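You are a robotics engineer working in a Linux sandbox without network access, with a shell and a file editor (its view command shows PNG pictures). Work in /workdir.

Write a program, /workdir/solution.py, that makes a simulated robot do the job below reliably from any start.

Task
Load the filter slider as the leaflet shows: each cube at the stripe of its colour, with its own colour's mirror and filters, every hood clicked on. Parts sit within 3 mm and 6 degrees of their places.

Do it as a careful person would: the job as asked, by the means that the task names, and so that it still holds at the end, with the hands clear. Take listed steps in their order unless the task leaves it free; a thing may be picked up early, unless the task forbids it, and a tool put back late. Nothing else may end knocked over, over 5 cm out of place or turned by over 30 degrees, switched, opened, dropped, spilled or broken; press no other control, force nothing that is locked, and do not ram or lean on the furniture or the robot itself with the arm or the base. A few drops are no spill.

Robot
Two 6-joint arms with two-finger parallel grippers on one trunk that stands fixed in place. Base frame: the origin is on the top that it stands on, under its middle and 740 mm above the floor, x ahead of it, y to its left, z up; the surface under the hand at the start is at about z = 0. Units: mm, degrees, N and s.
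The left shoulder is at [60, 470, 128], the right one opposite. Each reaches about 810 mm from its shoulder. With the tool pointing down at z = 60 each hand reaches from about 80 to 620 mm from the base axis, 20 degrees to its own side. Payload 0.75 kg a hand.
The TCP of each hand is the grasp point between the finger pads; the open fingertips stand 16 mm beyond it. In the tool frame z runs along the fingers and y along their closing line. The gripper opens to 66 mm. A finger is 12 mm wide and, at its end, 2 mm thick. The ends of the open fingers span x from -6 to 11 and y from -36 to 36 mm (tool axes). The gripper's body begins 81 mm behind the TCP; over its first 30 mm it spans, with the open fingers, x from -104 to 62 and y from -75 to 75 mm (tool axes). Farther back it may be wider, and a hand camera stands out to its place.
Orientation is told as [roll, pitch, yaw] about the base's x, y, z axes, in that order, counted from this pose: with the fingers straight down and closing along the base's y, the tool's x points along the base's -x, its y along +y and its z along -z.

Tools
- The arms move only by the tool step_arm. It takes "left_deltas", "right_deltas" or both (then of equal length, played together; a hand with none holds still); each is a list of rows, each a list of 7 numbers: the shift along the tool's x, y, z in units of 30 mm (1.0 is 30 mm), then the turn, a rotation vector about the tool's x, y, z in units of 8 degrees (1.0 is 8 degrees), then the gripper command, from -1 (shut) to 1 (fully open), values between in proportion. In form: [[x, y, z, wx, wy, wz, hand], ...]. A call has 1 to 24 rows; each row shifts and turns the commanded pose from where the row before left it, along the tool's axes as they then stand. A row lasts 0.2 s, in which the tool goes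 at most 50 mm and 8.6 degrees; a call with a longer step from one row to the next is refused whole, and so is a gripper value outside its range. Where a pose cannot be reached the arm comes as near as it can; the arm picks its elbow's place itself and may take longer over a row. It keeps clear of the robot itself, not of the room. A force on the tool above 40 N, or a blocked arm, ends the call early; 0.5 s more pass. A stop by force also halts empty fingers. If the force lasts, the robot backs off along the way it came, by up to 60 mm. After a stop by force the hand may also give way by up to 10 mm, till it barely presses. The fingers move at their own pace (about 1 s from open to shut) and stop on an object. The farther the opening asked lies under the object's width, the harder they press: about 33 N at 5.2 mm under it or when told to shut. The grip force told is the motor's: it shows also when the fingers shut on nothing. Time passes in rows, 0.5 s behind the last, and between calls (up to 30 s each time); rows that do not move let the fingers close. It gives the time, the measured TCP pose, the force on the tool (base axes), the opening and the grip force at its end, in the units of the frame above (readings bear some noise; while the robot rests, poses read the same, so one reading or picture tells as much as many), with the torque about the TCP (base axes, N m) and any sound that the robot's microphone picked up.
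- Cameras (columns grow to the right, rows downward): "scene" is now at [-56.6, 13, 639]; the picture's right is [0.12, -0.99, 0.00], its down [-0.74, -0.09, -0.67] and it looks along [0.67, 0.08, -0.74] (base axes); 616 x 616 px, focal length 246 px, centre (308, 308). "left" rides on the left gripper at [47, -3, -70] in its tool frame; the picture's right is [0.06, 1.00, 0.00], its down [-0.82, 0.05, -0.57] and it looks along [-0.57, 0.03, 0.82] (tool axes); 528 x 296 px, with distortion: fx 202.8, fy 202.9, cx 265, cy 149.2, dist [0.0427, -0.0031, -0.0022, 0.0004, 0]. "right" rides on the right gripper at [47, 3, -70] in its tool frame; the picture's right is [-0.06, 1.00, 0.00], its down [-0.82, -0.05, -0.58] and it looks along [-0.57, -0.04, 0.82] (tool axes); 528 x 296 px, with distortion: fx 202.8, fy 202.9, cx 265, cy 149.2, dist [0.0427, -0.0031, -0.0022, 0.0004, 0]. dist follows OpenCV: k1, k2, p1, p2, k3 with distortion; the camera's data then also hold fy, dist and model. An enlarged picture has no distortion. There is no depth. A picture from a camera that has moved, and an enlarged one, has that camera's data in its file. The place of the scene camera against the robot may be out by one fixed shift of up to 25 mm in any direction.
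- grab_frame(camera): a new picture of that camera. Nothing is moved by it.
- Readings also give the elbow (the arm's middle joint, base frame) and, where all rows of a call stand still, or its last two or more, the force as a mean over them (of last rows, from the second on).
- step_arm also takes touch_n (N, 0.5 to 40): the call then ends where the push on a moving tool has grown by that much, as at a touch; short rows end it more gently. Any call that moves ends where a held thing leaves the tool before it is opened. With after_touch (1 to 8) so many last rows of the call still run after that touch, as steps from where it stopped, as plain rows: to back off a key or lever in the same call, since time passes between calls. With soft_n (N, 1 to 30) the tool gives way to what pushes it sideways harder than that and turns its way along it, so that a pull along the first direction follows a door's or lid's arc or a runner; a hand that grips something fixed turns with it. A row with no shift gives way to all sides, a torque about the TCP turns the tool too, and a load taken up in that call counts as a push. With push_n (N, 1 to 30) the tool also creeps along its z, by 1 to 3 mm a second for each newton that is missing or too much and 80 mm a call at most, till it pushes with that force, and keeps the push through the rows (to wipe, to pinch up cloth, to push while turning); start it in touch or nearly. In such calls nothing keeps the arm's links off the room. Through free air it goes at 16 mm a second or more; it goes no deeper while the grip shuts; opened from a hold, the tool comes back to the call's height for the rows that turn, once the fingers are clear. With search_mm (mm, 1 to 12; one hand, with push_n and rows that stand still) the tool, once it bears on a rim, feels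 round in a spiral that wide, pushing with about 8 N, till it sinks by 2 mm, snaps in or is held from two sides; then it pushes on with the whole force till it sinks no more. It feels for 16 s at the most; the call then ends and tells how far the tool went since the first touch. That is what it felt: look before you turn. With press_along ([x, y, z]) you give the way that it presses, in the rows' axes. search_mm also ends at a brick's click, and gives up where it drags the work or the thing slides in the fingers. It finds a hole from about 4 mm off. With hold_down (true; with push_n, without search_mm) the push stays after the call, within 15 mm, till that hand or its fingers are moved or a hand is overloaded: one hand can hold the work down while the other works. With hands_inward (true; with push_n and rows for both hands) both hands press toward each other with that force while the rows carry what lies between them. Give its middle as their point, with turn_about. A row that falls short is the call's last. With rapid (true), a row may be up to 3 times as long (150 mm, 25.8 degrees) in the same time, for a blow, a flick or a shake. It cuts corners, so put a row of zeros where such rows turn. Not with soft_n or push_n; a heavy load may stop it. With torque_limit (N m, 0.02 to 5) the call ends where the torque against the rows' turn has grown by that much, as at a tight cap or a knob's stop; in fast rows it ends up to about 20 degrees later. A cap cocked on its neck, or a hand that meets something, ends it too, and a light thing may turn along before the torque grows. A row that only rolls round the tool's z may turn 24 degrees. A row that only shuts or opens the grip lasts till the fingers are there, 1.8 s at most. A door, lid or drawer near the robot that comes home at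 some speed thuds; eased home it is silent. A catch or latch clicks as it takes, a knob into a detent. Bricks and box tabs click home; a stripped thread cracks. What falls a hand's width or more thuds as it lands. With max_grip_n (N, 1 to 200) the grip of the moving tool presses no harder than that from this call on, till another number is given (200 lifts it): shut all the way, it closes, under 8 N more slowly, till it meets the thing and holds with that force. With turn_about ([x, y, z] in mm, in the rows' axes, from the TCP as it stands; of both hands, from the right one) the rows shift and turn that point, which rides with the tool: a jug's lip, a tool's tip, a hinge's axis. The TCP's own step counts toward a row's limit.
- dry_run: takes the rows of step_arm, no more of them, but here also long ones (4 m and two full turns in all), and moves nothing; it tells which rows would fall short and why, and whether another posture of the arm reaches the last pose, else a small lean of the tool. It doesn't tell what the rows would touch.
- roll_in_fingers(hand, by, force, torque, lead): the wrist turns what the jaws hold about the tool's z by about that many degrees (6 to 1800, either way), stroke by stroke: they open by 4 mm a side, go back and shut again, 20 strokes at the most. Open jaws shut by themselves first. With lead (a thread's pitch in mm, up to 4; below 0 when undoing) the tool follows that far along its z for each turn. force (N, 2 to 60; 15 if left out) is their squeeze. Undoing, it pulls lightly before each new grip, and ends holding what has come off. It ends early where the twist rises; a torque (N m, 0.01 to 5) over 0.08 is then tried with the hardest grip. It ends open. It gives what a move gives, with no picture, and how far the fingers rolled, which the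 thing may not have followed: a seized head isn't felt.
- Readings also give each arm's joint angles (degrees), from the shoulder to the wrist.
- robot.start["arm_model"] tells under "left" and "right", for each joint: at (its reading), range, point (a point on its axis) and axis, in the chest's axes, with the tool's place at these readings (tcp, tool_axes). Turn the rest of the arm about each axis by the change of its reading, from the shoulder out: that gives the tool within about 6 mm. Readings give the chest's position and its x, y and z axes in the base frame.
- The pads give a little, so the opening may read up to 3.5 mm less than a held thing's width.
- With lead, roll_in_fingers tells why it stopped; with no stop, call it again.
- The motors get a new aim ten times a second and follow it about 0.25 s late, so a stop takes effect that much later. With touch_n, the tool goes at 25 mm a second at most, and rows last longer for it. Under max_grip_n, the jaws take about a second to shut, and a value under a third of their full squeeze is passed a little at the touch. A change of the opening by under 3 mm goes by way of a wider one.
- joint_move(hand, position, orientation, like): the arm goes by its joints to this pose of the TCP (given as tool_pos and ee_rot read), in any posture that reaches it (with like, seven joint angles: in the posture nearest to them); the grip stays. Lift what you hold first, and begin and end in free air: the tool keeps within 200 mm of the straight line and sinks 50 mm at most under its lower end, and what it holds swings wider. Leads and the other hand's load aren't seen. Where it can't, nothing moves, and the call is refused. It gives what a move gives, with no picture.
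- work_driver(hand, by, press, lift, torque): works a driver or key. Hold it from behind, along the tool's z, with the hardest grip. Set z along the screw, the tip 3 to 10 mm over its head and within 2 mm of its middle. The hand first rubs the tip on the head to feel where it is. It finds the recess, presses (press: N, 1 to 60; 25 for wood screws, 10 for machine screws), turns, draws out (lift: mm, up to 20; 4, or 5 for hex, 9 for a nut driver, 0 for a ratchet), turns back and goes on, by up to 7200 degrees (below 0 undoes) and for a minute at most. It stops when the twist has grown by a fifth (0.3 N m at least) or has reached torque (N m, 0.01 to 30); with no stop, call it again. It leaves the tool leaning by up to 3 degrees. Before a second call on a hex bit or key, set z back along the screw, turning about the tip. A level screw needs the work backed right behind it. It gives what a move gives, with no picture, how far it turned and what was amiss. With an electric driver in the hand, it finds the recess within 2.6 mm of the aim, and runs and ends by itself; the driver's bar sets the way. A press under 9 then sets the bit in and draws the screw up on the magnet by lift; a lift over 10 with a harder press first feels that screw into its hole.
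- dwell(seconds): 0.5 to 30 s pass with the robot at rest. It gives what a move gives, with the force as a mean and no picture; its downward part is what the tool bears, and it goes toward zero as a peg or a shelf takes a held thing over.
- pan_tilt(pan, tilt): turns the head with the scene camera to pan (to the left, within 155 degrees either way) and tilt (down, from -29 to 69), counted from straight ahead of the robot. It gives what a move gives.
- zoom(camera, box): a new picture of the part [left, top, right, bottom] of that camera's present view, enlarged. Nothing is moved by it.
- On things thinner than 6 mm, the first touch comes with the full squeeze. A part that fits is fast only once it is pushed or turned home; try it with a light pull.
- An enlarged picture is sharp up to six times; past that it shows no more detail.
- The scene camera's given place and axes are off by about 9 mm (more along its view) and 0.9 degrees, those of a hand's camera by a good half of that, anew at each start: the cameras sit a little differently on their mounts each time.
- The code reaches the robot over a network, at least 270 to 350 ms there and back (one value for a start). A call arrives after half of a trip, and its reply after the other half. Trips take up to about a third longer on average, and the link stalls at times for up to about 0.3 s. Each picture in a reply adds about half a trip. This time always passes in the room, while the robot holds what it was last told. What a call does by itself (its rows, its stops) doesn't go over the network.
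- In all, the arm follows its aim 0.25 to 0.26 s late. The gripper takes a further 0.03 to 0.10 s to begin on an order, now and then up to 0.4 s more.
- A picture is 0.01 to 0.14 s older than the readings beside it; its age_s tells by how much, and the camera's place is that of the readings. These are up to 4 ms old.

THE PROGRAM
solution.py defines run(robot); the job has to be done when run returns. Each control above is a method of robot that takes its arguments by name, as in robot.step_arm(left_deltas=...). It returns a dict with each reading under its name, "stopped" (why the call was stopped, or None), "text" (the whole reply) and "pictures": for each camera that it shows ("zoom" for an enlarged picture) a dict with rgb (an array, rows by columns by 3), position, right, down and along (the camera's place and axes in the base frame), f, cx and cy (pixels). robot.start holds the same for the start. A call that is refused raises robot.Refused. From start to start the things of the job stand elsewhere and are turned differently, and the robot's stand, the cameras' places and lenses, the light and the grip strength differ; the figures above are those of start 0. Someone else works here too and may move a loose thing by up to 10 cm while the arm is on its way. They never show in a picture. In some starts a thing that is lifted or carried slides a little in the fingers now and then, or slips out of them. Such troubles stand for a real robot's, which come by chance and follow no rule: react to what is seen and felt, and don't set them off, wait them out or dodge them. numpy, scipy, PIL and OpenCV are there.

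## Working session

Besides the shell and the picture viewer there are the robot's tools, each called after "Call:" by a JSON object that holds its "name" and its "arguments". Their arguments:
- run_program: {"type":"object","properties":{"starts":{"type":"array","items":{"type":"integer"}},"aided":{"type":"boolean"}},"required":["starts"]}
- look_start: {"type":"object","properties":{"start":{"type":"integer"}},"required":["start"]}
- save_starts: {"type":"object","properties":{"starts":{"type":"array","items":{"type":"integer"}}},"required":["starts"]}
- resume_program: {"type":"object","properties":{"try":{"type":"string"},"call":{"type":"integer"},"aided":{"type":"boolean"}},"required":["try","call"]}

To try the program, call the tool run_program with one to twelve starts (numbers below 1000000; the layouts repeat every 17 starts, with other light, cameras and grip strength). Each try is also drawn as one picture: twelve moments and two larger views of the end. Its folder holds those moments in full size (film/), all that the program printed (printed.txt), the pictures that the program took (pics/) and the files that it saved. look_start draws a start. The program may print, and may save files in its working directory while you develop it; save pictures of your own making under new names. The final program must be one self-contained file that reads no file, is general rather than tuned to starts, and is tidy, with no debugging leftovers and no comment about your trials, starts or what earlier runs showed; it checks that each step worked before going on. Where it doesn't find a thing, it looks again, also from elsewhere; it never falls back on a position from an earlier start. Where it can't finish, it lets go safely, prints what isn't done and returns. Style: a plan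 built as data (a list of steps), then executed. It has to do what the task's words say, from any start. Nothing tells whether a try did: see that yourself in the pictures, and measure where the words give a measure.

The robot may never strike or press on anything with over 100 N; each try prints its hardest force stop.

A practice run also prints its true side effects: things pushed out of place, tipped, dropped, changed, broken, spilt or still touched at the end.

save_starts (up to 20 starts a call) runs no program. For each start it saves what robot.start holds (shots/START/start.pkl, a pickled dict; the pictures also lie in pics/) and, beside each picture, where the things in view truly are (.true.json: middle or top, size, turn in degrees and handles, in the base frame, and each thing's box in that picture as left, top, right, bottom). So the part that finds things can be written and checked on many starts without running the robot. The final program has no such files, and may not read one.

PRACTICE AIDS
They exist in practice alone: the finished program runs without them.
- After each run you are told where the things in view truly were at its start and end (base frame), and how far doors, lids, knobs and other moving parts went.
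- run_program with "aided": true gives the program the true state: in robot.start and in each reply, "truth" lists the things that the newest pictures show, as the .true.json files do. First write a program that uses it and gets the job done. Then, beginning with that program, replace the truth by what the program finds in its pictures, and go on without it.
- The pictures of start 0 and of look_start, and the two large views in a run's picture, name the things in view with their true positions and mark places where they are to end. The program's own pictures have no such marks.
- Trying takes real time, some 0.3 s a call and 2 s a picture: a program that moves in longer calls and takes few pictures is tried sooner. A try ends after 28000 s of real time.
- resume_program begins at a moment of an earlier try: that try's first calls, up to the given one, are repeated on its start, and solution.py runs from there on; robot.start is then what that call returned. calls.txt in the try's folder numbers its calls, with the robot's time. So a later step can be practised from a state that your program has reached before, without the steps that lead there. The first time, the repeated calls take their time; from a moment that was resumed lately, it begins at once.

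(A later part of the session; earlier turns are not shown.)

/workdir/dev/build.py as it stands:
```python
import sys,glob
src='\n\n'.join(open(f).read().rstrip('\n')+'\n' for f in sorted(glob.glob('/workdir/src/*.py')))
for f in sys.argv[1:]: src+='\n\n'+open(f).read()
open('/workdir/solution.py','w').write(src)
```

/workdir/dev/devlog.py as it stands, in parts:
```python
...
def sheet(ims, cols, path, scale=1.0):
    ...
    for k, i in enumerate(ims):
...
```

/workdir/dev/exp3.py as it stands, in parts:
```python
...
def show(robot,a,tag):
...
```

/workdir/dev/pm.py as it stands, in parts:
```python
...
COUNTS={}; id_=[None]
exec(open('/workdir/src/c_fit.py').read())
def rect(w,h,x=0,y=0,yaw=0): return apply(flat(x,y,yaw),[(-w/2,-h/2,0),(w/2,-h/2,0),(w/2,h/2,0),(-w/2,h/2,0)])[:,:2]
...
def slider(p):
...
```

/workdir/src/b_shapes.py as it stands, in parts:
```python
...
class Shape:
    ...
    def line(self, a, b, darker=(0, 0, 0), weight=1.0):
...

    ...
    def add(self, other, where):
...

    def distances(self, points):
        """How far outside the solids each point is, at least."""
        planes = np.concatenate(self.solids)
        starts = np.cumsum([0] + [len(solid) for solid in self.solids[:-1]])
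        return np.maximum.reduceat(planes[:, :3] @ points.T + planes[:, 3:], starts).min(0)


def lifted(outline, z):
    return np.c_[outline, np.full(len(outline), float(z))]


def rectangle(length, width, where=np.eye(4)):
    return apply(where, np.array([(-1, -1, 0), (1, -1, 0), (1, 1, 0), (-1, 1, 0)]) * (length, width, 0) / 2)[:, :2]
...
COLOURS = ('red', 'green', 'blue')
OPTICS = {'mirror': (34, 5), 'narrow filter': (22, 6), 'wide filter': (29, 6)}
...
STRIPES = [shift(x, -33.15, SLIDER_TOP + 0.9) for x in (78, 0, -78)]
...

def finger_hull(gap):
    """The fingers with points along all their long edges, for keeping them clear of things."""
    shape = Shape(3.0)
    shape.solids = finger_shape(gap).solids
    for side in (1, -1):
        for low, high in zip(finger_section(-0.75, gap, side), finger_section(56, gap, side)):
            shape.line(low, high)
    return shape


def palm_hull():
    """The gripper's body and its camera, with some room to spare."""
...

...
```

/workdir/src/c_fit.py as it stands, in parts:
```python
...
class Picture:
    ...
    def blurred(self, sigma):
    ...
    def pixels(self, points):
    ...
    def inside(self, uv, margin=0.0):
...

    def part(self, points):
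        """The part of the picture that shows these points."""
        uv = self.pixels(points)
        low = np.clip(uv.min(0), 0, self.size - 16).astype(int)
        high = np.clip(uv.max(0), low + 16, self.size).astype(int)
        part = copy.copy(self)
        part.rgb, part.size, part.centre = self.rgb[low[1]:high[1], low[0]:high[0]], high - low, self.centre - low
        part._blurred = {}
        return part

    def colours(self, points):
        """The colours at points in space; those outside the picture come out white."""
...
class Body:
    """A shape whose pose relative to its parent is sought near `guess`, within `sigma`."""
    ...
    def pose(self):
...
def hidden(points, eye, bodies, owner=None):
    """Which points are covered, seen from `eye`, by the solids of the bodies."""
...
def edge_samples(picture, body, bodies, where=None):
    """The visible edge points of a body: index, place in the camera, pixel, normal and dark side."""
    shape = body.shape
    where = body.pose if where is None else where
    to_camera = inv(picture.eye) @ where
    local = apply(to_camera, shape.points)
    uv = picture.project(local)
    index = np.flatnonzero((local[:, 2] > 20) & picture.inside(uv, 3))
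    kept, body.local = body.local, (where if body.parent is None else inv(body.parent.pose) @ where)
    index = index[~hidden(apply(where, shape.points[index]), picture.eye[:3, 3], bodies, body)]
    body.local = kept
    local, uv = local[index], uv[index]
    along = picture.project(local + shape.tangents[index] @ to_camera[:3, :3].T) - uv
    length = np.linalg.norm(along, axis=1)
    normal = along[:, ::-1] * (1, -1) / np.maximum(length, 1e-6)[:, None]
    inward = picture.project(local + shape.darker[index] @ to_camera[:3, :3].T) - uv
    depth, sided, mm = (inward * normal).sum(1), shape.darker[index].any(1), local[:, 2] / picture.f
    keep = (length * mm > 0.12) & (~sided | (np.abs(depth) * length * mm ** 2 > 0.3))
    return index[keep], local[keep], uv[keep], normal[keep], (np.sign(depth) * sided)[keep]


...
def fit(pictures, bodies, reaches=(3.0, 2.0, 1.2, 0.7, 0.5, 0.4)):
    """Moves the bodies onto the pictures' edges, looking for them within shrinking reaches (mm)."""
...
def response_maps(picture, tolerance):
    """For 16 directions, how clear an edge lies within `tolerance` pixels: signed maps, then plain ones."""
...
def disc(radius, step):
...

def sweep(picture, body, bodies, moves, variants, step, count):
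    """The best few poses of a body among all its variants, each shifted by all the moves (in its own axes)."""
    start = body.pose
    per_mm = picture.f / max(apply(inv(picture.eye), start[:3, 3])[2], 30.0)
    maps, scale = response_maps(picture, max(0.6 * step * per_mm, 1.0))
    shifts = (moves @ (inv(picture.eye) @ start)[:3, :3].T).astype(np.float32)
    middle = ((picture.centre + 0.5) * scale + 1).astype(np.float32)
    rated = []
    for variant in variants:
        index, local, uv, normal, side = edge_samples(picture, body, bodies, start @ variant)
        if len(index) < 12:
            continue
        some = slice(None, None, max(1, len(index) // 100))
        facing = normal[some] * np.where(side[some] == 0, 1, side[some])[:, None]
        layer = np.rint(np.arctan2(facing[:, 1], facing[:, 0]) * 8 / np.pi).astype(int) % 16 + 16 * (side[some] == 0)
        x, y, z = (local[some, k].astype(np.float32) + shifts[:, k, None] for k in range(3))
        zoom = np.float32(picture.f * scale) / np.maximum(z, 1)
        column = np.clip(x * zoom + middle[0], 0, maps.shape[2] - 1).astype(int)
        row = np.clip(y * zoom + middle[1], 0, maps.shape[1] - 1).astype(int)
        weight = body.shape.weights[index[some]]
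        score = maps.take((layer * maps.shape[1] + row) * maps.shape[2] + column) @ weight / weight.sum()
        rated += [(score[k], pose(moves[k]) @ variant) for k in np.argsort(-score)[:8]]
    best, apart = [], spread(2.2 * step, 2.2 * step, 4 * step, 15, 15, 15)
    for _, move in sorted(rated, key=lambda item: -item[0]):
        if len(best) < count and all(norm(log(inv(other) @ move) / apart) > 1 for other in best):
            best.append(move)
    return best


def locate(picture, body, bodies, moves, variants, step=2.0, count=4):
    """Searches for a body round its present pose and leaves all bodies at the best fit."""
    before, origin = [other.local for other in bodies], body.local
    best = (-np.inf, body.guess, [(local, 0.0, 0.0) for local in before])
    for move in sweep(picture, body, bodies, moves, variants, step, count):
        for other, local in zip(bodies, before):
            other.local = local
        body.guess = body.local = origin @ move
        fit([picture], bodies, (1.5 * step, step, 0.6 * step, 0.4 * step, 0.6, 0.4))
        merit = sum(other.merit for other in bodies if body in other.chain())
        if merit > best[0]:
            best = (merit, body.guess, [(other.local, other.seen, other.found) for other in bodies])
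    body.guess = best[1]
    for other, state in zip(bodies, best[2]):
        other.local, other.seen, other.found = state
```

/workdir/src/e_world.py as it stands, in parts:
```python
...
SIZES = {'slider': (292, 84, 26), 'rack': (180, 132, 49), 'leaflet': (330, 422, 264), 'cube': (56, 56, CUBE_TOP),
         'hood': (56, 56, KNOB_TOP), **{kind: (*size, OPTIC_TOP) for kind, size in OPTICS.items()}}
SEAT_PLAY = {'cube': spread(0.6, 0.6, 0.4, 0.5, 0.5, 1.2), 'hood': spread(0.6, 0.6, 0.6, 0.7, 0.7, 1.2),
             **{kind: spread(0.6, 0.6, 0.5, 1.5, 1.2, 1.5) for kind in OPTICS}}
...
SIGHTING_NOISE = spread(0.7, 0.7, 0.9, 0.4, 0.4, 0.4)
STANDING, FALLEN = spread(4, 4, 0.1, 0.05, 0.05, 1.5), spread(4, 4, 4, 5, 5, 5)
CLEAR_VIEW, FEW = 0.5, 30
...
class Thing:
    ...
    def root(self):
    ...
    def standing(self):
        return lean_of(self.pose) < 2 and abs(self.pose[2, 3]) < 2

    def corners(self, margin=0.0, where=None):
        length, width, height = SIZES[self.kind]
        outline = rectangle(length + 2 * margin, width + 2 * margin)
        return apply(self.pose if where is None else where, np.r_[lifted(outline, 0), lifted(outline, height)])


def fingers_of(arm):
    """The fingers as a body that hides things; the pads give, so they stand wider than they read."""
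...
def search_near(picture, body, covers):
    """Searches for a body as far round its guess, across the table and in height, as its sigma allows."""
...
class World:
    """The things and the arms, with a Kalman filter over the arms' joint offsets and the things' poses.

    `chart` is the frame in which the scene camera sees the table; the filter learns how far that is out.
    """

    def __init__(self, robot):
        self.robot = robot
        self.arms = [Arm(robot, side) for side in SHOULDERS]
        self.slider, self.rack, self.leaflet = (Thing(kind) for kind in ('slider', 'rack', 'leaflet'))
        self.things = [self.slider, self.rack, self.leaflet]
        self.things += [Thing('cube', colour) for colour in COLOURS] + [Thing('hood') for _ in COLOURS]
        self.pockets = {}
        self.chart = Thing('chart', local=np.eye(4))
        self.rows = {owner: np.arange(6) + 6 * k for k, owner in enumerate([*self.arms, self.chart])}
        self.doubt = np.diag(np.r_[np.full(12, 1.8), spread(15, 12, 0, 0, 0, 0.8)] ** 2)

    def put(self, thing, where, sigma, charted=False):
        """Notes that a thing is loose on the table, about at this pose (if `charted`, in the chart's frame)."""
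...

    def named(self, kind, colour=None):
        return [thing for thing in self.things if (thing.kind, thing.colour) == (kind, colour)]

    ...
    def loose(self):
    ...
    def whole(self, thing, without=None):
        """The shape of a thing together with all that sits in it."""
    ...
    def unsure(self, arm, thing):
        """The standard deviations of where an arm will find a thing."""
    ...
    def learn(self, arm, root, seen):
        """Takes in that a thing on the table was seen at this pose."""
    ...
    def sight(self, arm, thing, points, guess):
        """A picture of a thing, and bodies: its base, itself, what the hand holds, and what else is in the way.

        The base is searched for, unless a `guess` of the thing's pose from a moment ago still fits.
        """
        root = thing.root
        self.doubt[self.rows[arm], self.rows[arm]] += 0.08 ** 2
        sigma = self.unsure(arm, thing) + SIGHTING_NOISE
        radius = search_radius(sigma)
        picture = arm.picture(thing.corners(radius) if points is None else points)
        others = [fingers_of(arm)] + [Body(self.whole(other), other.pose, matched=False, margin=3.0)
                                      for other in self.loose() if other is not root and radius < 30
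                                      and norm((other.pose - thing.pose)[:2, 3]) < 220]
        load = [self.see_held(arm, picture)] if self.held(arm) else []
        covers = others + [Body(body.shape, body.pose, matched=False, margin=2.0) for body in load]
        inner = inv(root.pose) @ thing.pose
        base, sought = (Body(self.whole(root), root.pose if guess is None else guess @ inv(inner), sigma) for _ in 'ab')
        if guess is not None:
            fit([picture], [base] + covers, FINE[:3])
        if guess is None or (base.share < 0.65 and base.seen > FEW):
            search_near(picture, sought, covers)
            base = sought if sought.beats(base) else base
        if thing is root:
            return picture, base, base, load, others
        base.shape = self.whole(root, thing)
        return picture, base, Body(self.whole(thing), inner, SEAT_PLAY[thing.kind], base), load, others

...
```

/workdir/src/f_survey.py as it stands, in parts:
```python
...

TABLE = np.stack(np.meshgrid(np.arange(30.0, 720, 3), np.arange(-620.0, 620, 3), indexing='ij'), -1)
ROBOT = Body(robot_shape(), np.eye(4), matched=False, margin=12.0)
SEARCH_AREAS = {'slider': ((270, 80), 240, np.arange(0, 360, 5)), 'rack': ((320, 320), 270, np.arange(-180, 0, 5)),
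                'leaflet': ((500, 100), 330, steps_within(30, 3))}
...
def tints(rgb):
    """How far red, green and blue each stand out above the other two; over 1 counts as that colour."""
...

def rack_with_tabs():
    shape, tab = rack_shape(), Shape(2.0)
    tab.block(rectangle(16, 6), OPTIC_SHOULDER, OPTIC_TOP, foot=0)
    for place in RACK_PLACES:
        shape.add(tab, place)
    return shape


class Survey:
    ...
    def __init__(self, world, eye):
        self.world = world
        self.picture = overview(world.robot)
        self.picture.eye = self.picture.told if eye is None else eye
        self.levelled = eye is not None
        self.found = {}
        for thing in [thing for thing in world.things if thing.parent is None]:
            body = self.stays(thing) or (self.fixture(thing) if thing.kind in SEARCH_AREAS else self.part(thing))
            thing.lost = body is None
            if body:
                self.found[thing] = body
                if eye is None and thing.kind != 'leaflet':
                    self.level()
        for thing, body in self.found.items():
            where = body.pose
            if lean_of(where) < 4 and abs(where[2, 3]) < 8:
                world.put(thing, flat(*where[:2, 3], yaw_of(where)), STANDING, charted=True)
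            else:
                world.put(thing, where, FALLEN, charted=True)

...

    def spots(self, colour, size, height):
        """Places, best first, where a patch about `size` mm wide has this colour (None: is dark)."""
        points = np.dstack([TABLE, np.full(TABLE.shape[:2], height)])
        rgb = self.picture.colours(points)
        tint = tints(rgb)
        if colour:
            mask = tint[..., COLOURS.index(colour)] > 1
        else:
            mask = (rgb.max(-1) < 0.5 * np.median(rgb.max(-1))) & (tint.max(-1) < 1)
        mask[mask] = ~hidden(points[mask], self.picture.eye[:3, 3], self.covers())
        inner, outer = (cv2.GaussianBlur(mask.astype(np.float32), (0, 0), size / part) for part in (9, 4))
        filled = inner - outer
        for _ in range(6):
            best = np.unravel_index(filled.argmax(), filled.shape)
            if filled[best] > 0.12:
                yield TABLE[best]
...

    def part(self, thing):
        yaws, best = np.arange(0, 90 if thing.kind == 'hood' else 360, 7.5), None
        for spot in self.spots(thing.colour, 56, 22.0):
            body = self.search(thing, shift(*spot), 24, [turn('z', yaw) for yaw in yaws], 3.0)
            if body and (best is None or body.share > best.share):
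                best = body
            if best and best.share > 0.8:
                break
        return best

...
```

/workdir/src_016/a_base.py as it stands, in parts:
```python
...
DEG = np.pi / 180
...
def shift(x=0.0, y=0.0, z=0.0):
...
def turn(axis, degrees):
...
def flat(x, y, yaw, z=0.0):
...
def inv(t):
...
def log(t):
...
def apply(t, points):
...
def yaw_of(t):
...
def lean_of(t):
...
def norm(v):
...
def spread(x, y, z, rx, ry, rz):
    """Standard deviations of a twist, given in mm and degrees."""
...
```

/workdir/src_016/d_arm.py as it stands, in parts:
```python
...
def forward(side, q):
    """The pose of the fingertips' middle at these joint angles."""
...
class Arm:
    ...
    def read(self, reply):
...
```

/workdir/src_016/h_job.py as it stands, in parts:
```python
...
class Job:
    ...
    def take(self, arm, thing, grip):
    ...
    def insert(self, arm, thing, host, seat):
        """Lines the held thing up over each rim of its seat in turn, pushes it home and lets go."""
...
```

```bash
cd /workdir; python dev/build.py; cat tmp/r1.txt tmp/r2.txt | sort -n | tail -n +23; grep -h FELL runs/017_*/dev.txt | cut -c1-150
```

```text
12.0 blue narrow filter 286/287=1.00 tilt 91/90 [-0.46 -2.67 -0.49] 12s
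12.1 blue narrow filter 278/286=0.97 tilt 89/90 [-0.2  -4.56 -2.25] 15s
13.0 red wide filter 156/262=0.60 tilt 90/90 [ 4.65 -6.36 -7.28] 12s
13.1 red wide filter 213/297=0.72 tilt 90/90 [ 1.63 -1.11  2.06] 16s
14.0 green wide filter 241/265=0.91 tilt 1/0 [ 2.   -0.8  -2.83] 13s
14.1 green wide filter 227/266=0.85 tilt 2/0 [ 1.68 -1.87 -3.67] 12s
15.0 blue wide filter 142/207=0.69 tilt 129/0 [  7.05  -6.3  -15.35] 20s
15.1 blue wide filter 143/248=0.58 tilt 1/0 [ 1.44 -1.71 -2.34] 22s
16.0 hood 262/265=0.99 tilt 0/0 [ 0.99  0.58 -0.41] 19s
16.1 hood 263/265=0.99 tilt 2/0 [ 1.19  0.24 -0.05] 19s
17.0 red mirror 197/244=0.81 tilt 174/90 [ -3.17   0.67 -10.19] 12s
17.1 red mirror 244/269=0.91 tilt 91/90 [-2.8   3.52 -4.51] 15s
18.0 green mirror 155/223=0.70 tilt 0/0 [-1.19 -0.19 -6.55] 13s
18.1 green mirror 189/265=0.71 tilt 1/0 [-1.22  1.94  0.41] 15s
19.0 blue mirror 166/218=0.76 tilt 44/0 [  2.96  -2.21 -11.98] 19s
19.1 blue mirror 174/264=0.66 tilt 1/0 [-1.76  1.26 -1.93] 15s
20.0 red narrow filter 137/160=0.86 tilt 17/90 [-4.16 14.48 14.33] 15s
20.1 red narrow filter 107/182=0.59 tilt 156/90 [-5.16  5.99  7.22] 23s
21.0 blue narrow filter 210/232=0.91 tilt 163/67 [  2.17   9.72 -14.76] 17s
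21.1 blue narrow filter 200/231=0.87 tilt 164/67 [ -7.33  10.61 -10.72] 13s
22.0 red wide filter 177/263=0.67 tilt 91/90 [-5.94  1.71  3.86] 27s
22.1 red wide filter 221/316=0.70 tilt 103/90 [-6.53 -2.   -7.24] 28s
23.0 green wide filter 200/300=0.67 tilt 92/90 [-0.84  0.58  0.89] 14s
23.1 green wide filter 263/318=0.83 tilt 89/90 [-1.75 -0.51  4.52] 14s
24.0 blue wide filter 120/248=0.48 tilt 17/53 [ 5.97 -1.48 -5.42] 24s
24.1 blue wide filter 127/216=0.59 tilt 162/53 [ -6.44  -6.65 -17.33] 19s
25.0 hood 157/265=0.59 tilt 35/149 [-15.94  -0.39 -10.25] 21s
25.1 hood 277/389=0.71 tilt 146/149 [-1.12  1.1   0.43] 22s
26.0 red mirror 217/266=0.82 tilt 2/0 [ 0.98  5.76 -2.14] 13s
26.1 red mirror 220/264=0.83 tilt 1/0 [ 2.2   5.26 -1.49] 14s
27.0 green mirror 266/294=0.90 tilt 90/90 [-2.24  3.45  5.2 ] 15s
28.0 blue mirror 255/311=0.82 tilt 89/90 [-1.18  2.33  3.99] 21s
28.1 blue mirror 239/300=0.80 tilt 95/90 [1.38 1.18 0.89] 18s
FELL red cube from [287. -58.  56.] to [([309.0, -119.0, 28.0], 90, [0.0, 56.0])]
FELL green cube from [260. -94.  63.] to [([244.0, -153.0, 18.0], 0, [0.0, 36.0])]
FELL green cube from [258. -80.  68.] to [([245.0, -128.0, 18.0], 0, [0.0, 36.0]), ([317.0, -116.0, 28.0], 90, [0.0, 56.0])]
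FELL blue cube from [243.  66.  68.] to [([224.0, 36.0, 33.0], 0, [15.0, 51.0])]
FELL green cube from [ 252. -133.   47.] to [([227.0, -143.0, 18.0], 0, [0.0, 36.0]), ([324.0, -113.0, 28.0], 90, [0.0, 56.0])]
FELL red mirror from [373. 430.  69.] to [([397.0, 440.0, 20.0], 90, [17.0, 22.0])]
FELL green mirror from [405. 300.  47.] to [([456.0, 319.0, 3.0], 90, [0.0, 5.0])]
FELL blue mirror from [325. 269.  75.] to [([343.0, 262.0, 3.0], 90, [0.0, 5.0])]
FELL red narrow filter from [389. 336.  72.] to [([461.0, 375.0, 3.0], 90, [0.0, 6.0])]
FELL green narrow filter from [291.  82.  65.] to [([275.0, 97.0, 48.0], 90, [45.0, 51.0])]
FELL blue narrow filter from [352. 185.  64.] to [([352.0, 202.0, 3.0], 90, [0.0, 6.0])]
FELL red wide filter from [223. 156.  85.] to [([275.0, 105.0, 66.0], 90, [51.0, 80.0])]
FELL green wide filter from [311. 187.  83.] to [([328.0, 224.0, 22.0], 0, [0.0, 44.0])]
FELL blue wide filter from [313.  31.  87.] to [([316.0, 53.0, 67.0], 0, [45.0, 89.0])]
FELL hood from [304. -74.  52.] to [([369.0, -88.0, 19.0], 0, [0.0, 37.0])]
FELL red mirror from [169. 219.  86.] to [([14.0, 186.0, 17.0], 90, [0.0, 34.0])]
FELL green mirror from [259. 242.  55.] to [([262.0, 253.0, 39.0], 0, [17.0, 61.0])]
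FELL blue mirror from [195. 259.  72.] to [([185.0, 271.0, 39.0], 0, [17.0, 61.0])]
FELL red narrow filter from [191. 128.  65.] to [([211.0, 120.0, 26.0], 90, [15.0, 38.0])]
FELL green narrow filter from [132. 358.  86.] to [([81.0, 326.0, 3.0], 90, [0.0, 6.0])]
FELL blue narrow filter from [292. 178.  69.] to [([267.0, 183.0, 18.0], 67, [-1.0, 37.0])]
FELL red wide filter from [172. 210.  73.] to [([196.0, 201.0, 3.0], 90, [0.0, 6.0])]
FELL green wide filter from [225. 375.  67.] to [([208.0, 383.0, 20.0], 90, [17.0, 23.0])]
FELL blue wide filter from [320. 110.  86.] to [([287.0, 123.0, 56.0], 53, [31.0, 81.0])]
FELL hood from [172. 130. 103.] to [([160.0, 11.0, 20.0], 149, [-10.0, 50.0])]
FELL red mirror from [192. 100.  83.] to [([192.0, 125.0, 22.0], 0, [0.0, 44.0])]
FELL green mirror from [278. 183.  53.] to [([274.0, 170.0, 17.0], 90, [0.0, 34.0])]
FELL blue mirror from [183. 301.  69.] to [([221.0, 264.0, 20.0], 90, [17.0, 22.0])]
FELL red narrow filter from [278. 313.  66.] to []
FELL green narrow filter from [285.  -5.  53.] to [([284.0, 4.0, 56.0], 70, [38.0, 74.0])]
FELL blue narrow filter from [363.  -3.  63.] to [([361.0, 10.0, 56.0], 90, [45.0, 67.0])]
FELL red wide filter from [190. 168.  55.] to [([206.0, 168.0, 22.0], 0, [0.0, 44.0])]
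FELL green wide filter from [268. 136.  69.] to [([269.0, 194.0, 22.0], 0, [0.0, 44.0])]
FELL blue wide filter from [261. 216.  56.] to [([243.0, 66.0, 3.0], 90, [0.0, 6.0])]
FELL hood from [202. -28.  96.] to [([195.0, -169.0, 20.0], 150, [-10.0, 50.0])]
FELL red mirror from [285. 233.  73.] to [([302.0, 315.0, 20.0], 90, [17.0, 22.0])]
FELL green mirror from [222.  18.  65.] to [([343.0, 157.0, 3.0], 90, [0.0, 5.0])]
FELL blue mirror from [161. 177.  64.] to [([174.0, 192.0, 3.0], 90, [0.0, 5.0])]
FELL red narrow filter from [349. 255.  71.] to [([355.0, 282.0, 39.0], 0, [17.0, 61.0])]
FELL green narrow filter from [233. 162.  68.] to [([235.0, 204.0, 22.0], 0, [0.0, 44.0])]
FELL blue narrow filter from [254. 158.  80.] to [([279.0, 177.0, 22.0], 0, [0.0, 44.0])]
FELL red wide filter from [278. -35.  46.] to [([276.0, -34.0, 37.0], 0, [15.0, 59.0])]
FELL green wide filter from [301. 238.  76.] to [([258.0, 374.0, 3.0], 90, [0.0, 6.0])]
FELL hood from [305. -81.  90.] to [([311.0, -131.0, 23.0], 9, [0.0, 46.0])]
FELL red cube from [208.  48.  58.] to [([216.0, 51.0, 30.0], 7, [9.0, 52.0])]
FELL green cube from [ 106. -108.  144.] to [([106.0, -157.0, 54.0], 0, [36.0, 72.0])]
```

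```bash
cd /workdir; cat > tmp/fov.py <<'E'
import sys,cv2; sys.path.insert(0,'/workdir/dev'); import devlog as dl
dl.sheet([cv2.imread('/workdir/tmp/fo/%s.jpg'%k)[...,::-1] for k in sys.argv[3:]],int(sys.argv[1]),'/workdir/tmp/a.png',float(sys.argv[2]))
E
python tmp/fov.py 3 0.62 5.1 13.0 15.0 17.0 19.0 20.0 21.0 22.1 24.0 24.1 25.0 25.1; cat tmp/sv.py
```

```text
import sys,glob; sys.path.insert(0,'/workdir/dev')
import devlog as dl
exec('\n'.join(open(f).read() for f in sorted(glob.glob('/workdir/src/*.py'))))
np.set_printoptions(precision=1,suppress=True,linewidth=200)
def rd(s): return glob.glob('/workdir/runs/01[23]_start%d'%s)[0]
def load(s):
    L=[e for e in dl.load(rd(s)+'/log.pkl') if e[0]!='note']
    z=[e for e in L if e[0]=='zoom']; g=[e for e in L if e[0]=='grab_frame']
    return L[0][2],z,g
def mosaic_of(z):
    P=[e[2]['pictures']['zoom'] for e in z]
    d=dict(P[0]); d['rgb']=np.vstack([np.hstack([p['rgb'] for p in P[4*j:4*j+4]]) for j in range(2)])
    p=Picture(d); p.eye=p.told; return p
def tiles_eq(z,full):
    P=[e[2]['pictures']['zoom'] for e in z]; out=[]
    for e,p in zip(z,P):
        l,t,r,b=e[1]['box']; ref=full['rgb'][t:b,l:r].astype(float); sm=cv2.resize(p['rgb'],ref.shape[1::-1],interpolation=cv2.INTER_AREA).astype(float)
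        ok=(ref.max(2)<245)&(sm.max(2)<245)&(sm.min(2)>20)
        out.append(np.clip(p['rgb']*np.median(ref[ok]/sm[ok]),0,255).astype(np.uint8))
    d=dict(P[0]); d['rgb']=np.vstack([np.hstack(out[4*j:4*j+4]) for j in range(2)])
    p=Picture(d); p.eye=p.told; return p
def draw(pic,bodies,scale=1):
    im=cv2.resize(pic.rgb,None,fx=scale,fy=scale,interpolation=cv2.INTER_CUBIC)
    for b in bodies:
        if not b.matched: continue
        i,l,uv,n,side=edge_samples(pic,b,bodies)
        if not len(i): continue
        off,tr=seek_edges(pic,uv,n,side,3)
        for p,o,t in zip(uv,off,tr):
            cv2.circle(im,tuple(np.rint(((p+.5)*scale-.5)*16).astype(int)),14,(255,255,0) if t>.25 and abs(o)<1.1 else (255,0,255),-1,cv2.LINE_AA,4)
    return im
class Fake:
    def __init__(s,n): s.start,s.z,s.g=load(n)
    def grab_frame(s,camera): return s.g[0][2]
    def zoom(s,camera,box):
        for e in s.z:
            if list(e[1]['box'])==[int(v) for v in box]: return e[2]
        p=dict(s.z[0][2]['pictures']['zoom']); l,t,r,b=[int(v) for v in box]
        p['rgb']=cv2.resize(s.g[0][2]['pictures']['scene']['rgb'][t:b,l:r],(616,616),interpolation=cv2.INTER_CUBIC); return {'pictures':{'zoom':p}}
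```

View /workdir/tmp/a.png

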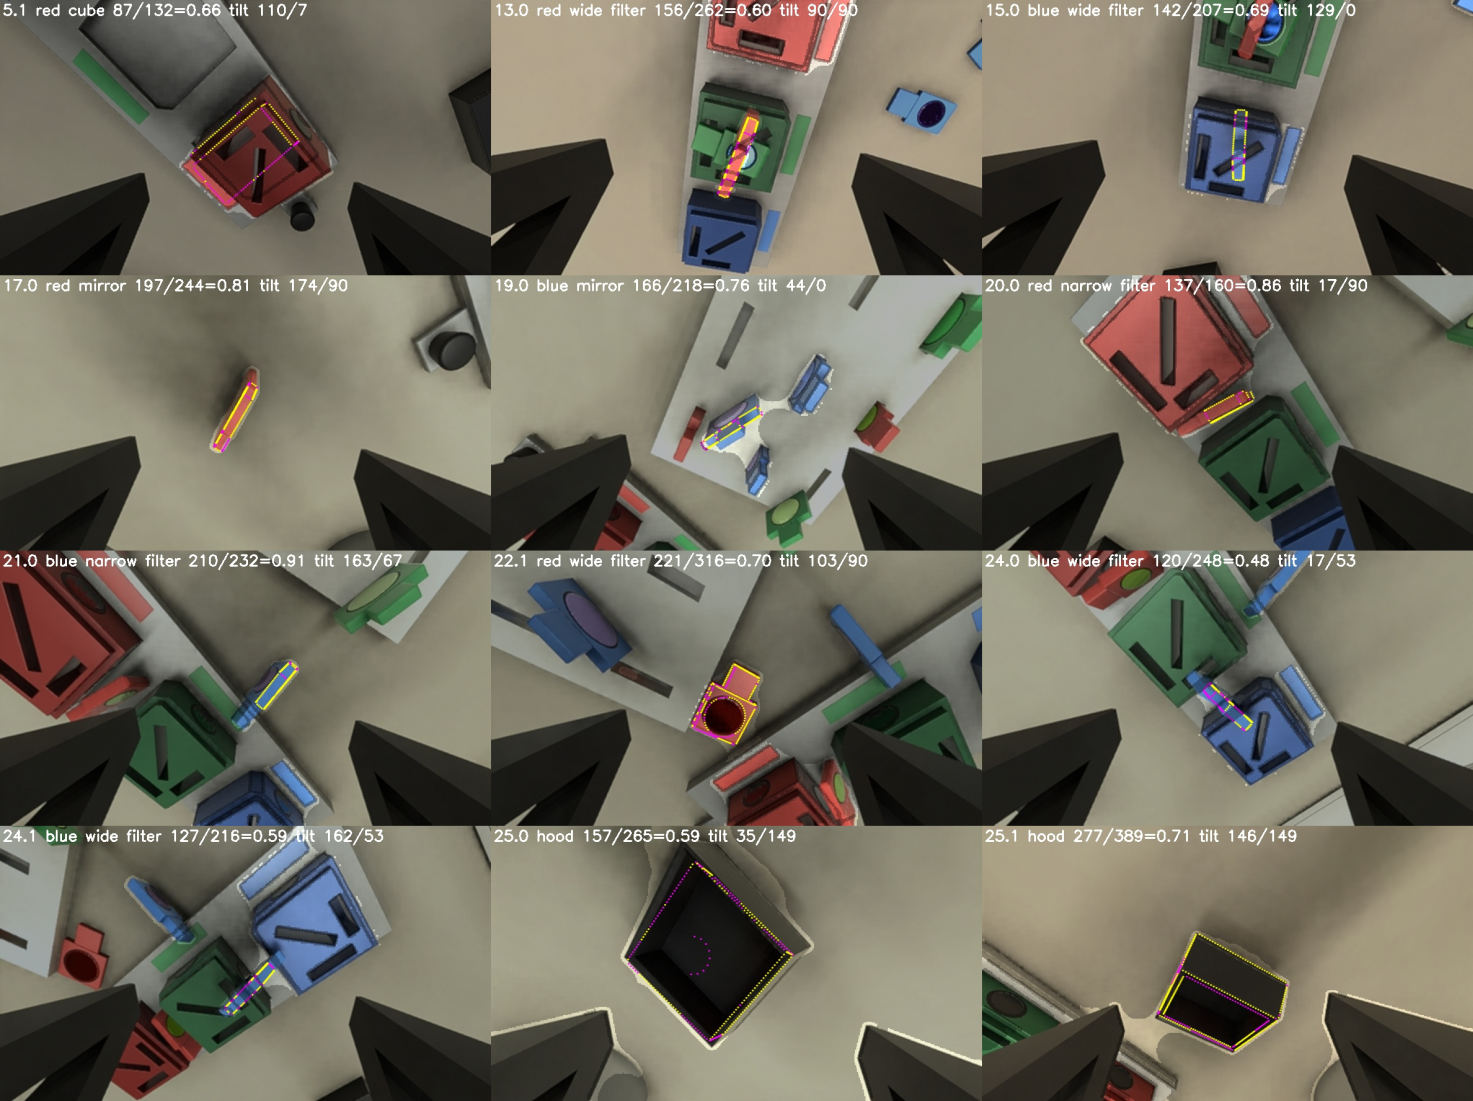

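```bash
cd /workdir; kill -- -$(cat /tmp/bash_jobs.1000/b7efa76f542f/pid) 2>/dev/null; pkill -f tmp/find.py; cp -r src src_017
python - <<'E'
import re
def sub(path, old, new):
    s=open(path).read(); assert s.count(old)==1,(path,old,s.count(old)); open(path,'w').write(s.replace(old,new))
# ---- c_fit: sweep over several pictures
s=open('src/c_fit.py').read()
a=s.index('def sweep('); b=s.index('def locate(')
s=s[:a]+'''def rater(picture, body, bodies, moves, step):
    """A function that tells, for a variant of a body's pose, how well its edges show after each of the moves."""
    start = body.pose
    per_mm = picture.f / max(apply(inv(picture.eye), start[:3, 3])[2], 30.0)
    maps, scale = response_maps(picture, max(0.6 * step * per_mm, 1.0))
    shifts = (moves @ (inv(picture.eye) @ start)[:3, :3].T).astype(np.float32)
    middle = ((picture.centre + 0.5) * scale + 1).astype(np.float32)

    def rate(variant):
        index, local, uv, normal, side = edge_samples(picture, body, bodies, start @ variant)
        if len(index) < 12:
            return np.zeros(len(moves))
        some = slice(None, None, max(1, len(index) // 100))
        facing = normal[some] * np.where(side[some] == 0, 1, side[some])[:, None]
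        layer = np.rint(np.arctan2(facing[:, 1], facing[:, 0]) * 8 / np.pi).astype(int) % 16 + 16 * (side[some] == 0)
        x, y, z = (local[some, k].astype(np.float32) + shifts[:, k, None] for k in range(3))
        zoom = np.float32(picture.f * scale) / np.maximum(z, 1)
        column = np.clip(x * zoom + middle[0], 0, maps.shape[2] - 1).astype(int)
        row = np.clip(y * zoom + middle[1], 0, maps.shape[1] - 1).astype(int)
        weight = body.shape.weights[index[some]]
        return maps.take((layer * maps.shape[1] + row) * maps.shape[2] + column) @ weight / weight.sum()
    return rate


def sweep(pictures, body, bodies, moves, variants, step, count):
    """The best few poses of a body among all its variants, each shifted by all the moves (in its own axes)."""
    raters, rated = [rater(picture, body, bodies, moves, step) for picture in pictures], []
    for variant in variants:
        score = sum(rate(variant) for rate in raters)
        rated += [(score[k], pose(moves[k]) @ variant) for k in np.argsort(-score)[:8] if score[k] > 0]
    best, apart = [], spread(2.2 * step, 2.2 * step, 4 * step, 15, 15, 15)
    for _, move in sorted(rated, key=lambda item: -item[0]):
        if len(best) < count and all(norm(log(inv(other) @ move) / apart) > 1 for other in best):
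            best.append(move)
    return best


'''+s[b:]
s=s.replace('sweep(picture, body, bodies, moves, variants, step, count):\n        for other','sweep([picture], body, bodies, moves, variants, step, count):\n        for other')
open('src/c_fit.py','w').write(s)

# ---- b_shapes: hands, gaps
sub('src/b_shapes.py','''    def distances(self, points):
        """How far outside the solids each point is, at least."""
        planes = np.concatenate(self.solids)
        starts = np.cumsum([0] + [len(solid) for solid in self.solids[:-1]])
        return np.maximum.reduceat(planes[:, :3] @ points.T + planes[:, 3:], starts).min(0)
''','''    def distances(self, points):
        """How far outside the solids each point is, at least."""
        planes = np.concatenate(self.solids)
        starts = np.cumsum([0] + [len(solid) for solid in self.solids[:-1]])
        return np.maximum.reduceat(planes[:, :3] @ points.T + planes[:, 3:], starts).min(0)

    def gap_to(self, other, where):
        """The least distance to another shape at a pose."""
        near = self.points[np.abs(self.points - where[:3, 3]).max(1) < 280]
        return min(self.distances(apply(where, other.points)).min(),
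                   other.distances(apply(inv(where), near)).min(initial=np.inf))
''')
sub('src/b_shapes.py','def finger_hull(gap):','@functools.cache\ndef finger_hull(gap):')
sub('src/b_shapes.py','''SHAPES = {'slider\'''','''@functools.cache
def hand_hull(*gaps):
    """The gripper with its fingers at each of these openings."""
    shape = palm_hull()
    for gap in gaps:
        shape.add(finger_hull(gap), np.eye(4))
    return shape


SHAPES = {'slider\'''')

# ---- e_world
sub('src/e_world.py','''    `chart` is the frame in which the scene camera sees the table; the filter learns how far that is out.
''','''    `chart` is the frame in which the scene camera sees the table; the filter learns how far that is out.
    `waiting` is the arm, if any, that stands still over the table while the other one works.
''')
sub('src/e_world.py','''        self.pockets = {}
''','''        self.pockets = {}
        self.waiting = None
''')
sub('src/e_world.py','''    def named(self, kind''','''    def place(self, thing, where, charted=False):
        """Notes where a thing was found; if it seems to stand on the table, it does so exactly."""
        if lean_of(where) < 4 and abs(where[2, 3]) < (4 if thing.kind in OPTICS else 8):
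            self.put(thing, flat(*where[:2, 3], yaw_of(where)), STANDING, charted)
        else:
            self.put(thing, where, FALLEN, charted)

    def named(self, kind''')
sub('src/e_world.py','''        others = [fingers_of(arm)] + [Body(self.whole(other), other.pose, matched=False, margin=3.0)
                                      for other in self.loose() if other is not root and radius < 30
                                      and norm((other.pose - thing.pose)[:2, 3]) < 220]
''','''        others = [fingers_of(hand) for hand in (arm, self.waiting) if hand]
        others += [Body(self.whole(other), other.pose, matched=False, margin=3.0 if root.standing else -1.0)
                   for other in self.loose()
                   if other is not root and radius < 30 and norm((other.pose - thing.pose)[:2, 3]) < 220]
''')
sub('src/e_world.py','''    def corners(self, margin''','''    def lose(self):
        """Notes that the thing is no longer where it was."""
        self.parent, self.local, self.lost = None, self.pose, True

    def corners(self, margin''')
sub('src/e_world.py','''        return lean_of(self.pose) < 2 and abs(self.pose[2, 3]) < 2''','''        return self.local is None or (lean_of(self.pose) < 2 and abs(self.pose[2, 3]) < 2)''')

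# ---- f_survey
sub('src/f_survey.py',"np.arange(30.0, 720, 3)","np.arange(-90.0, 720, 3)")
sub('src/f_survey.py','''def rack_with_tabs():''','''def coloured(picture, rgb, colour):
    """Which of these values from a picture have this colour (None: are dark)."""
    tint = tints(rgb)
    if colour:
        return tint[..., COLOURS.index(colour)] > 1
    return (rgb.max(-1) < 0.5 * np.median(picture.rgb.max(-1))) & (tint.max(-1) < 1)


def spots(picture, covers, thing, height):
    """Places over the table, best first, where a patch has the colour and size of a thing and is none of the covers."""
    size = 20 if thing.kind in OPTICS else 56
    points = np.dstack([TABLE, np.full(TABLE.shape[:2], float(height))])
    eye = picture.eye[:3, 3]
    mask = coloured(picture, picture.colours(points), thing.colour)
    mask[mask] = ~hidden(eye + (points[mask] - eye) * eye[2] / (eye[2] - height), eye, covers)
    inner, outer = (cv2.GaussianBlur(mask.astype(np.float32), (0, 0), size / part) for part in (9, 4))
    filled = inner - outer
    for _ in range(6):
        best = np.unravel_index(filled.argmax(), filled.shape)
        if filled[best] > 0.12:
            yield TABLE[best]
        filled[np.linalg.norm(TABLE - TABLE[best], axis=-1) < 0.8 * size] = 0


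def rack_with_tabs():''')
s=open('src/f_survey.py').read()
a=s.index('    def spots(self'); b=s.index('    def part(self')
s=s[:a]+s[b:]
open('src/f_survey.py','w').write(s)
sub('src/f_survey.py','''    def part(self, thing):
        yaws, best = np.arange(0, 90 if thing.kind == 'hood' else 360, 7.5), None
        for spot in self.spots(thing.colour, 56, 22.0):''','''    def part(self, thing):
        """A cube or a hood that stands anywhere on the table; what may have toppled is left to the hands' cameras."""
        if thing.kind in OPTICS or not thing.standing:
            return None
        yaws, best = np.arange(0, SYMMETRIES[thing.kind], 7.5), None
        for spot in spots(self.picture, self.covers(), thing, 22):''')
sub('src/f_survey.py','''            thing.lost = body is None
''','''            thing.lost = body is None and (thing.lost or thing.kind not in SEARCH_AREAS)
''')
sub('src/f_survey.py','''            where = body.pose
            if lean_of(where) < 4 and abs(where[2, 3]) < 8:
                world.put(thing, flat(*where[:2, 3], yaw_of(where)), STANDING, charted=True)
            else:
                world.put(thing, where, FALLEN, charted=True)
''','''            world.place(thing, body.pose, charted=True)
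''')
sub('src/e_world.py','''SEAT_PLAY = {''','''MIDDLES = {'cube': 18, 'hood': 14, **{kind: 20 for kind in OPTICS}}
SYMMETRIES = {'cube': 360, 'hood': 90, **{kind: 180 for kind in OPTICS}}
SEAT_PLAY = {''')
E
cat > src/f_tumble.py <<'E'
# ---------------------------------------------------------------- finding what has fallen

HUNT_RADIUS = 45
FOUND, SURELY_FOUND = 0.5, 0.62


def attitudes(kind, step):
    """The ways a part may lie, about its middle: tipped, rolled and turned in steps of `step` degrees."""
    for tipped in range(0, 181, step):
        upright = tipped % 180 == 0
        count = 1 if upright else int(np.ceil(90 / step * np.sin(tipped * DEG))) * SYMMETRIES[kind] // 90
        for rolled in np.arange(count) / count * SYMMETRIES[kind]:
            for yaw in np.arange(0, SYMMETRIES[kind] if upright else 360, step if step < 90 else 7.5):
                yield turn('z', yaw) @ turn('y', tipped) @ turn('z', rolled) @ shift(z=-MIDDLES[kind])


def new_spots(world, picture, thing, frame=np.eye(4)):
    """Where a picture, whose eye is given in `frame`, shows a thing's colour on nothing that is known to have it."""
    known = [(SHAPES[other.kind], other.pose) for other in world.things
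             if not other.lost and (other is world.leaflet or (other.kind in MIDDLES and other.colour == thing.colour))]
    if thing.colour:
        known.append((STRIPE, world.slider.pose @ STRIPES[POCKETS_BY(world, thing.colour)]))
    covers = [ROBOT] + [Body(shape, inv(frame) @ where, matched=False, margin=5.0) for shape, where in known]
    if not thing.colour:
        covers += [Body(hand_hull(arm.opening), inv(frame) @ arm.pose, matched=False, margin=5.0) for arm in world.arms]
    return [apply(frame, (*spot, 0))[:2] for spot in spots(picture, covers, thing, 15)]


class Hunt:
    """Pictures of one place from several sides, in which a part is sought however it may lie."""

    def __init__(self, world, arm, thing, spot):
        self.world, self.arm, self.thing = world, arm, thing
        self.middle = np.array([*spot, 25.0])
        self.near = [other for other in world.loose() if other is not world.leaflet
                     and norm(other.pose[:2, 3] - spot) < 70 + SIZES[other.kind][0] / 2]
        self.views = []

    def look(self):
        """Takes a picture in which only such edges count as lie by the part's colour and belong to nothing known."""
        world, arm = self.world, self.arm
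        picture = arm.picture(self.middle + np.r_[np.eye(3), -np.eye(3)] * (HUNT_RADIUS + 20, HUNT_RADIUS + 20, 55))
        scenery, clear = [fingers_of(arm)], []
        for other in self.near:
            body = Body(world.whole(other), other.pose, world.unsure(arm, other) + SIGHTING_NOISE)
            search_near(picture, body, scenery)
            shows = body.share > CLEAR_VIEW and body.seen > 3 * FEW
            scenery.append(Body(body.shape, body.pose if shows else other.pose, matched=False, margin=-1.0))
            clear += [(other, inv(arm.pose) @ body.pose)] if shows else []
        per_mm = picture.f / norm(self.middle - picture.eye[:3, 3])
        wide, narrow = (cv2.getStructuringElement(cv2.MORPH_ELLIPSE, (2 * int(mm * per_mm) + 1,) * 2) for mm in (13, 2))
        mask = coloured(picture, picture.blurred(0.7), self.thing.colour).astype(np.float32)
        mask = cv2.dilate(cv2.morphologyEx(mask, cv2.MORPH_CLOSE, wide), narrow)
        picture.heeded = mask.copy()
        for body in scenery:
            _, _, uv, normal, _ = edge_samples(picture, body, scenery)
            for point, along in zip(uv, normal[:, ::-1] * (1, -1) * per_mm):
                cv2.line(picture.heeded, *np.rint([point - along, point + along]).astype(int), 0, int(1.4 * per_mm + 1))
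        for other, in_hand in clear:
            world.learn(arm, other, arm.pose @ in_hand)
        self.views.append((picture, mask, arm.joints))

    def places(self, scenery):
        """The points that may be the part's middle: in free space, and on its colour wherever they show."""
        places = np.concatenate([disc(HUNT_RADIUS, 3) + (*self.middle[:2], z) for z in range(2, 80, 3)])
        shown = np.zeros(len(places), int)
        for picture, mask, _ in self.views:
            column, row = np.clip(picture.pixels(places), 0, picture.size - 1).astype(int).T
            open_to_view = picture.inside(picture.pixels(places)) & ~hidden(places, picture.eye[:3, 3], scenery)
            keep = (mask[row, column] > 0) | ~open_to_view
            places, shown = places[keep], (shown + open_to_view)[keep]
        return places[shown >= min(2, len(self.views))]

    def best(self):
        """The best fit of the part to all the pictures, with their shares added up."""
        arm, shape = self.arm, self.world.whole(self.thing)
        for picture, _, joints in self.views:
            picture.eye = forward(arm.side, joints + arm.offsets) @ arm.mount
        pictures = [picture for picture, _, _ in self.views]
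        scenery = [Body(self.world.whole(other), other.pose, matched=False, margin=-1.0) for other in self.near]
        places, best = self.places(scenery), Body(shape, np.eye(4))
        if len(places) > 1200:
            places = places[np.random.default_rng(0).choice(len(places), 1200, replace=False)]
        for step in (90, 18) if len(places) else ():
            start = Body(shape, pose(places.mean(0)))
            for move in sweep(pictures, start, [start], places - places.mean(0), attitudes(self.thing.kind, step), 3, 14):
                body = Body(shape, start.pose @ move, spread(5, 5, 5, 8, 8, 8))
                fit(pictures, [body] + scenery, (5, 4, 3, 2.5, 2))
                body.seen = body.found = 0.0
                for picture in pictures:
                    single = Body(shape, body.pose, spread(1, 1, 1, 1, 1, 1))
                    fit([picture], [single] + scenery, (2, 1.2, 0.7, 0.5))
                    body.seen, body.found = body.seen + single.seen, body.found + single.found
                best = max(best, body, key=lambda other: other.merit)
            if best.share > 0.8:
                break
        return best
E
```

```text
(no output)
```

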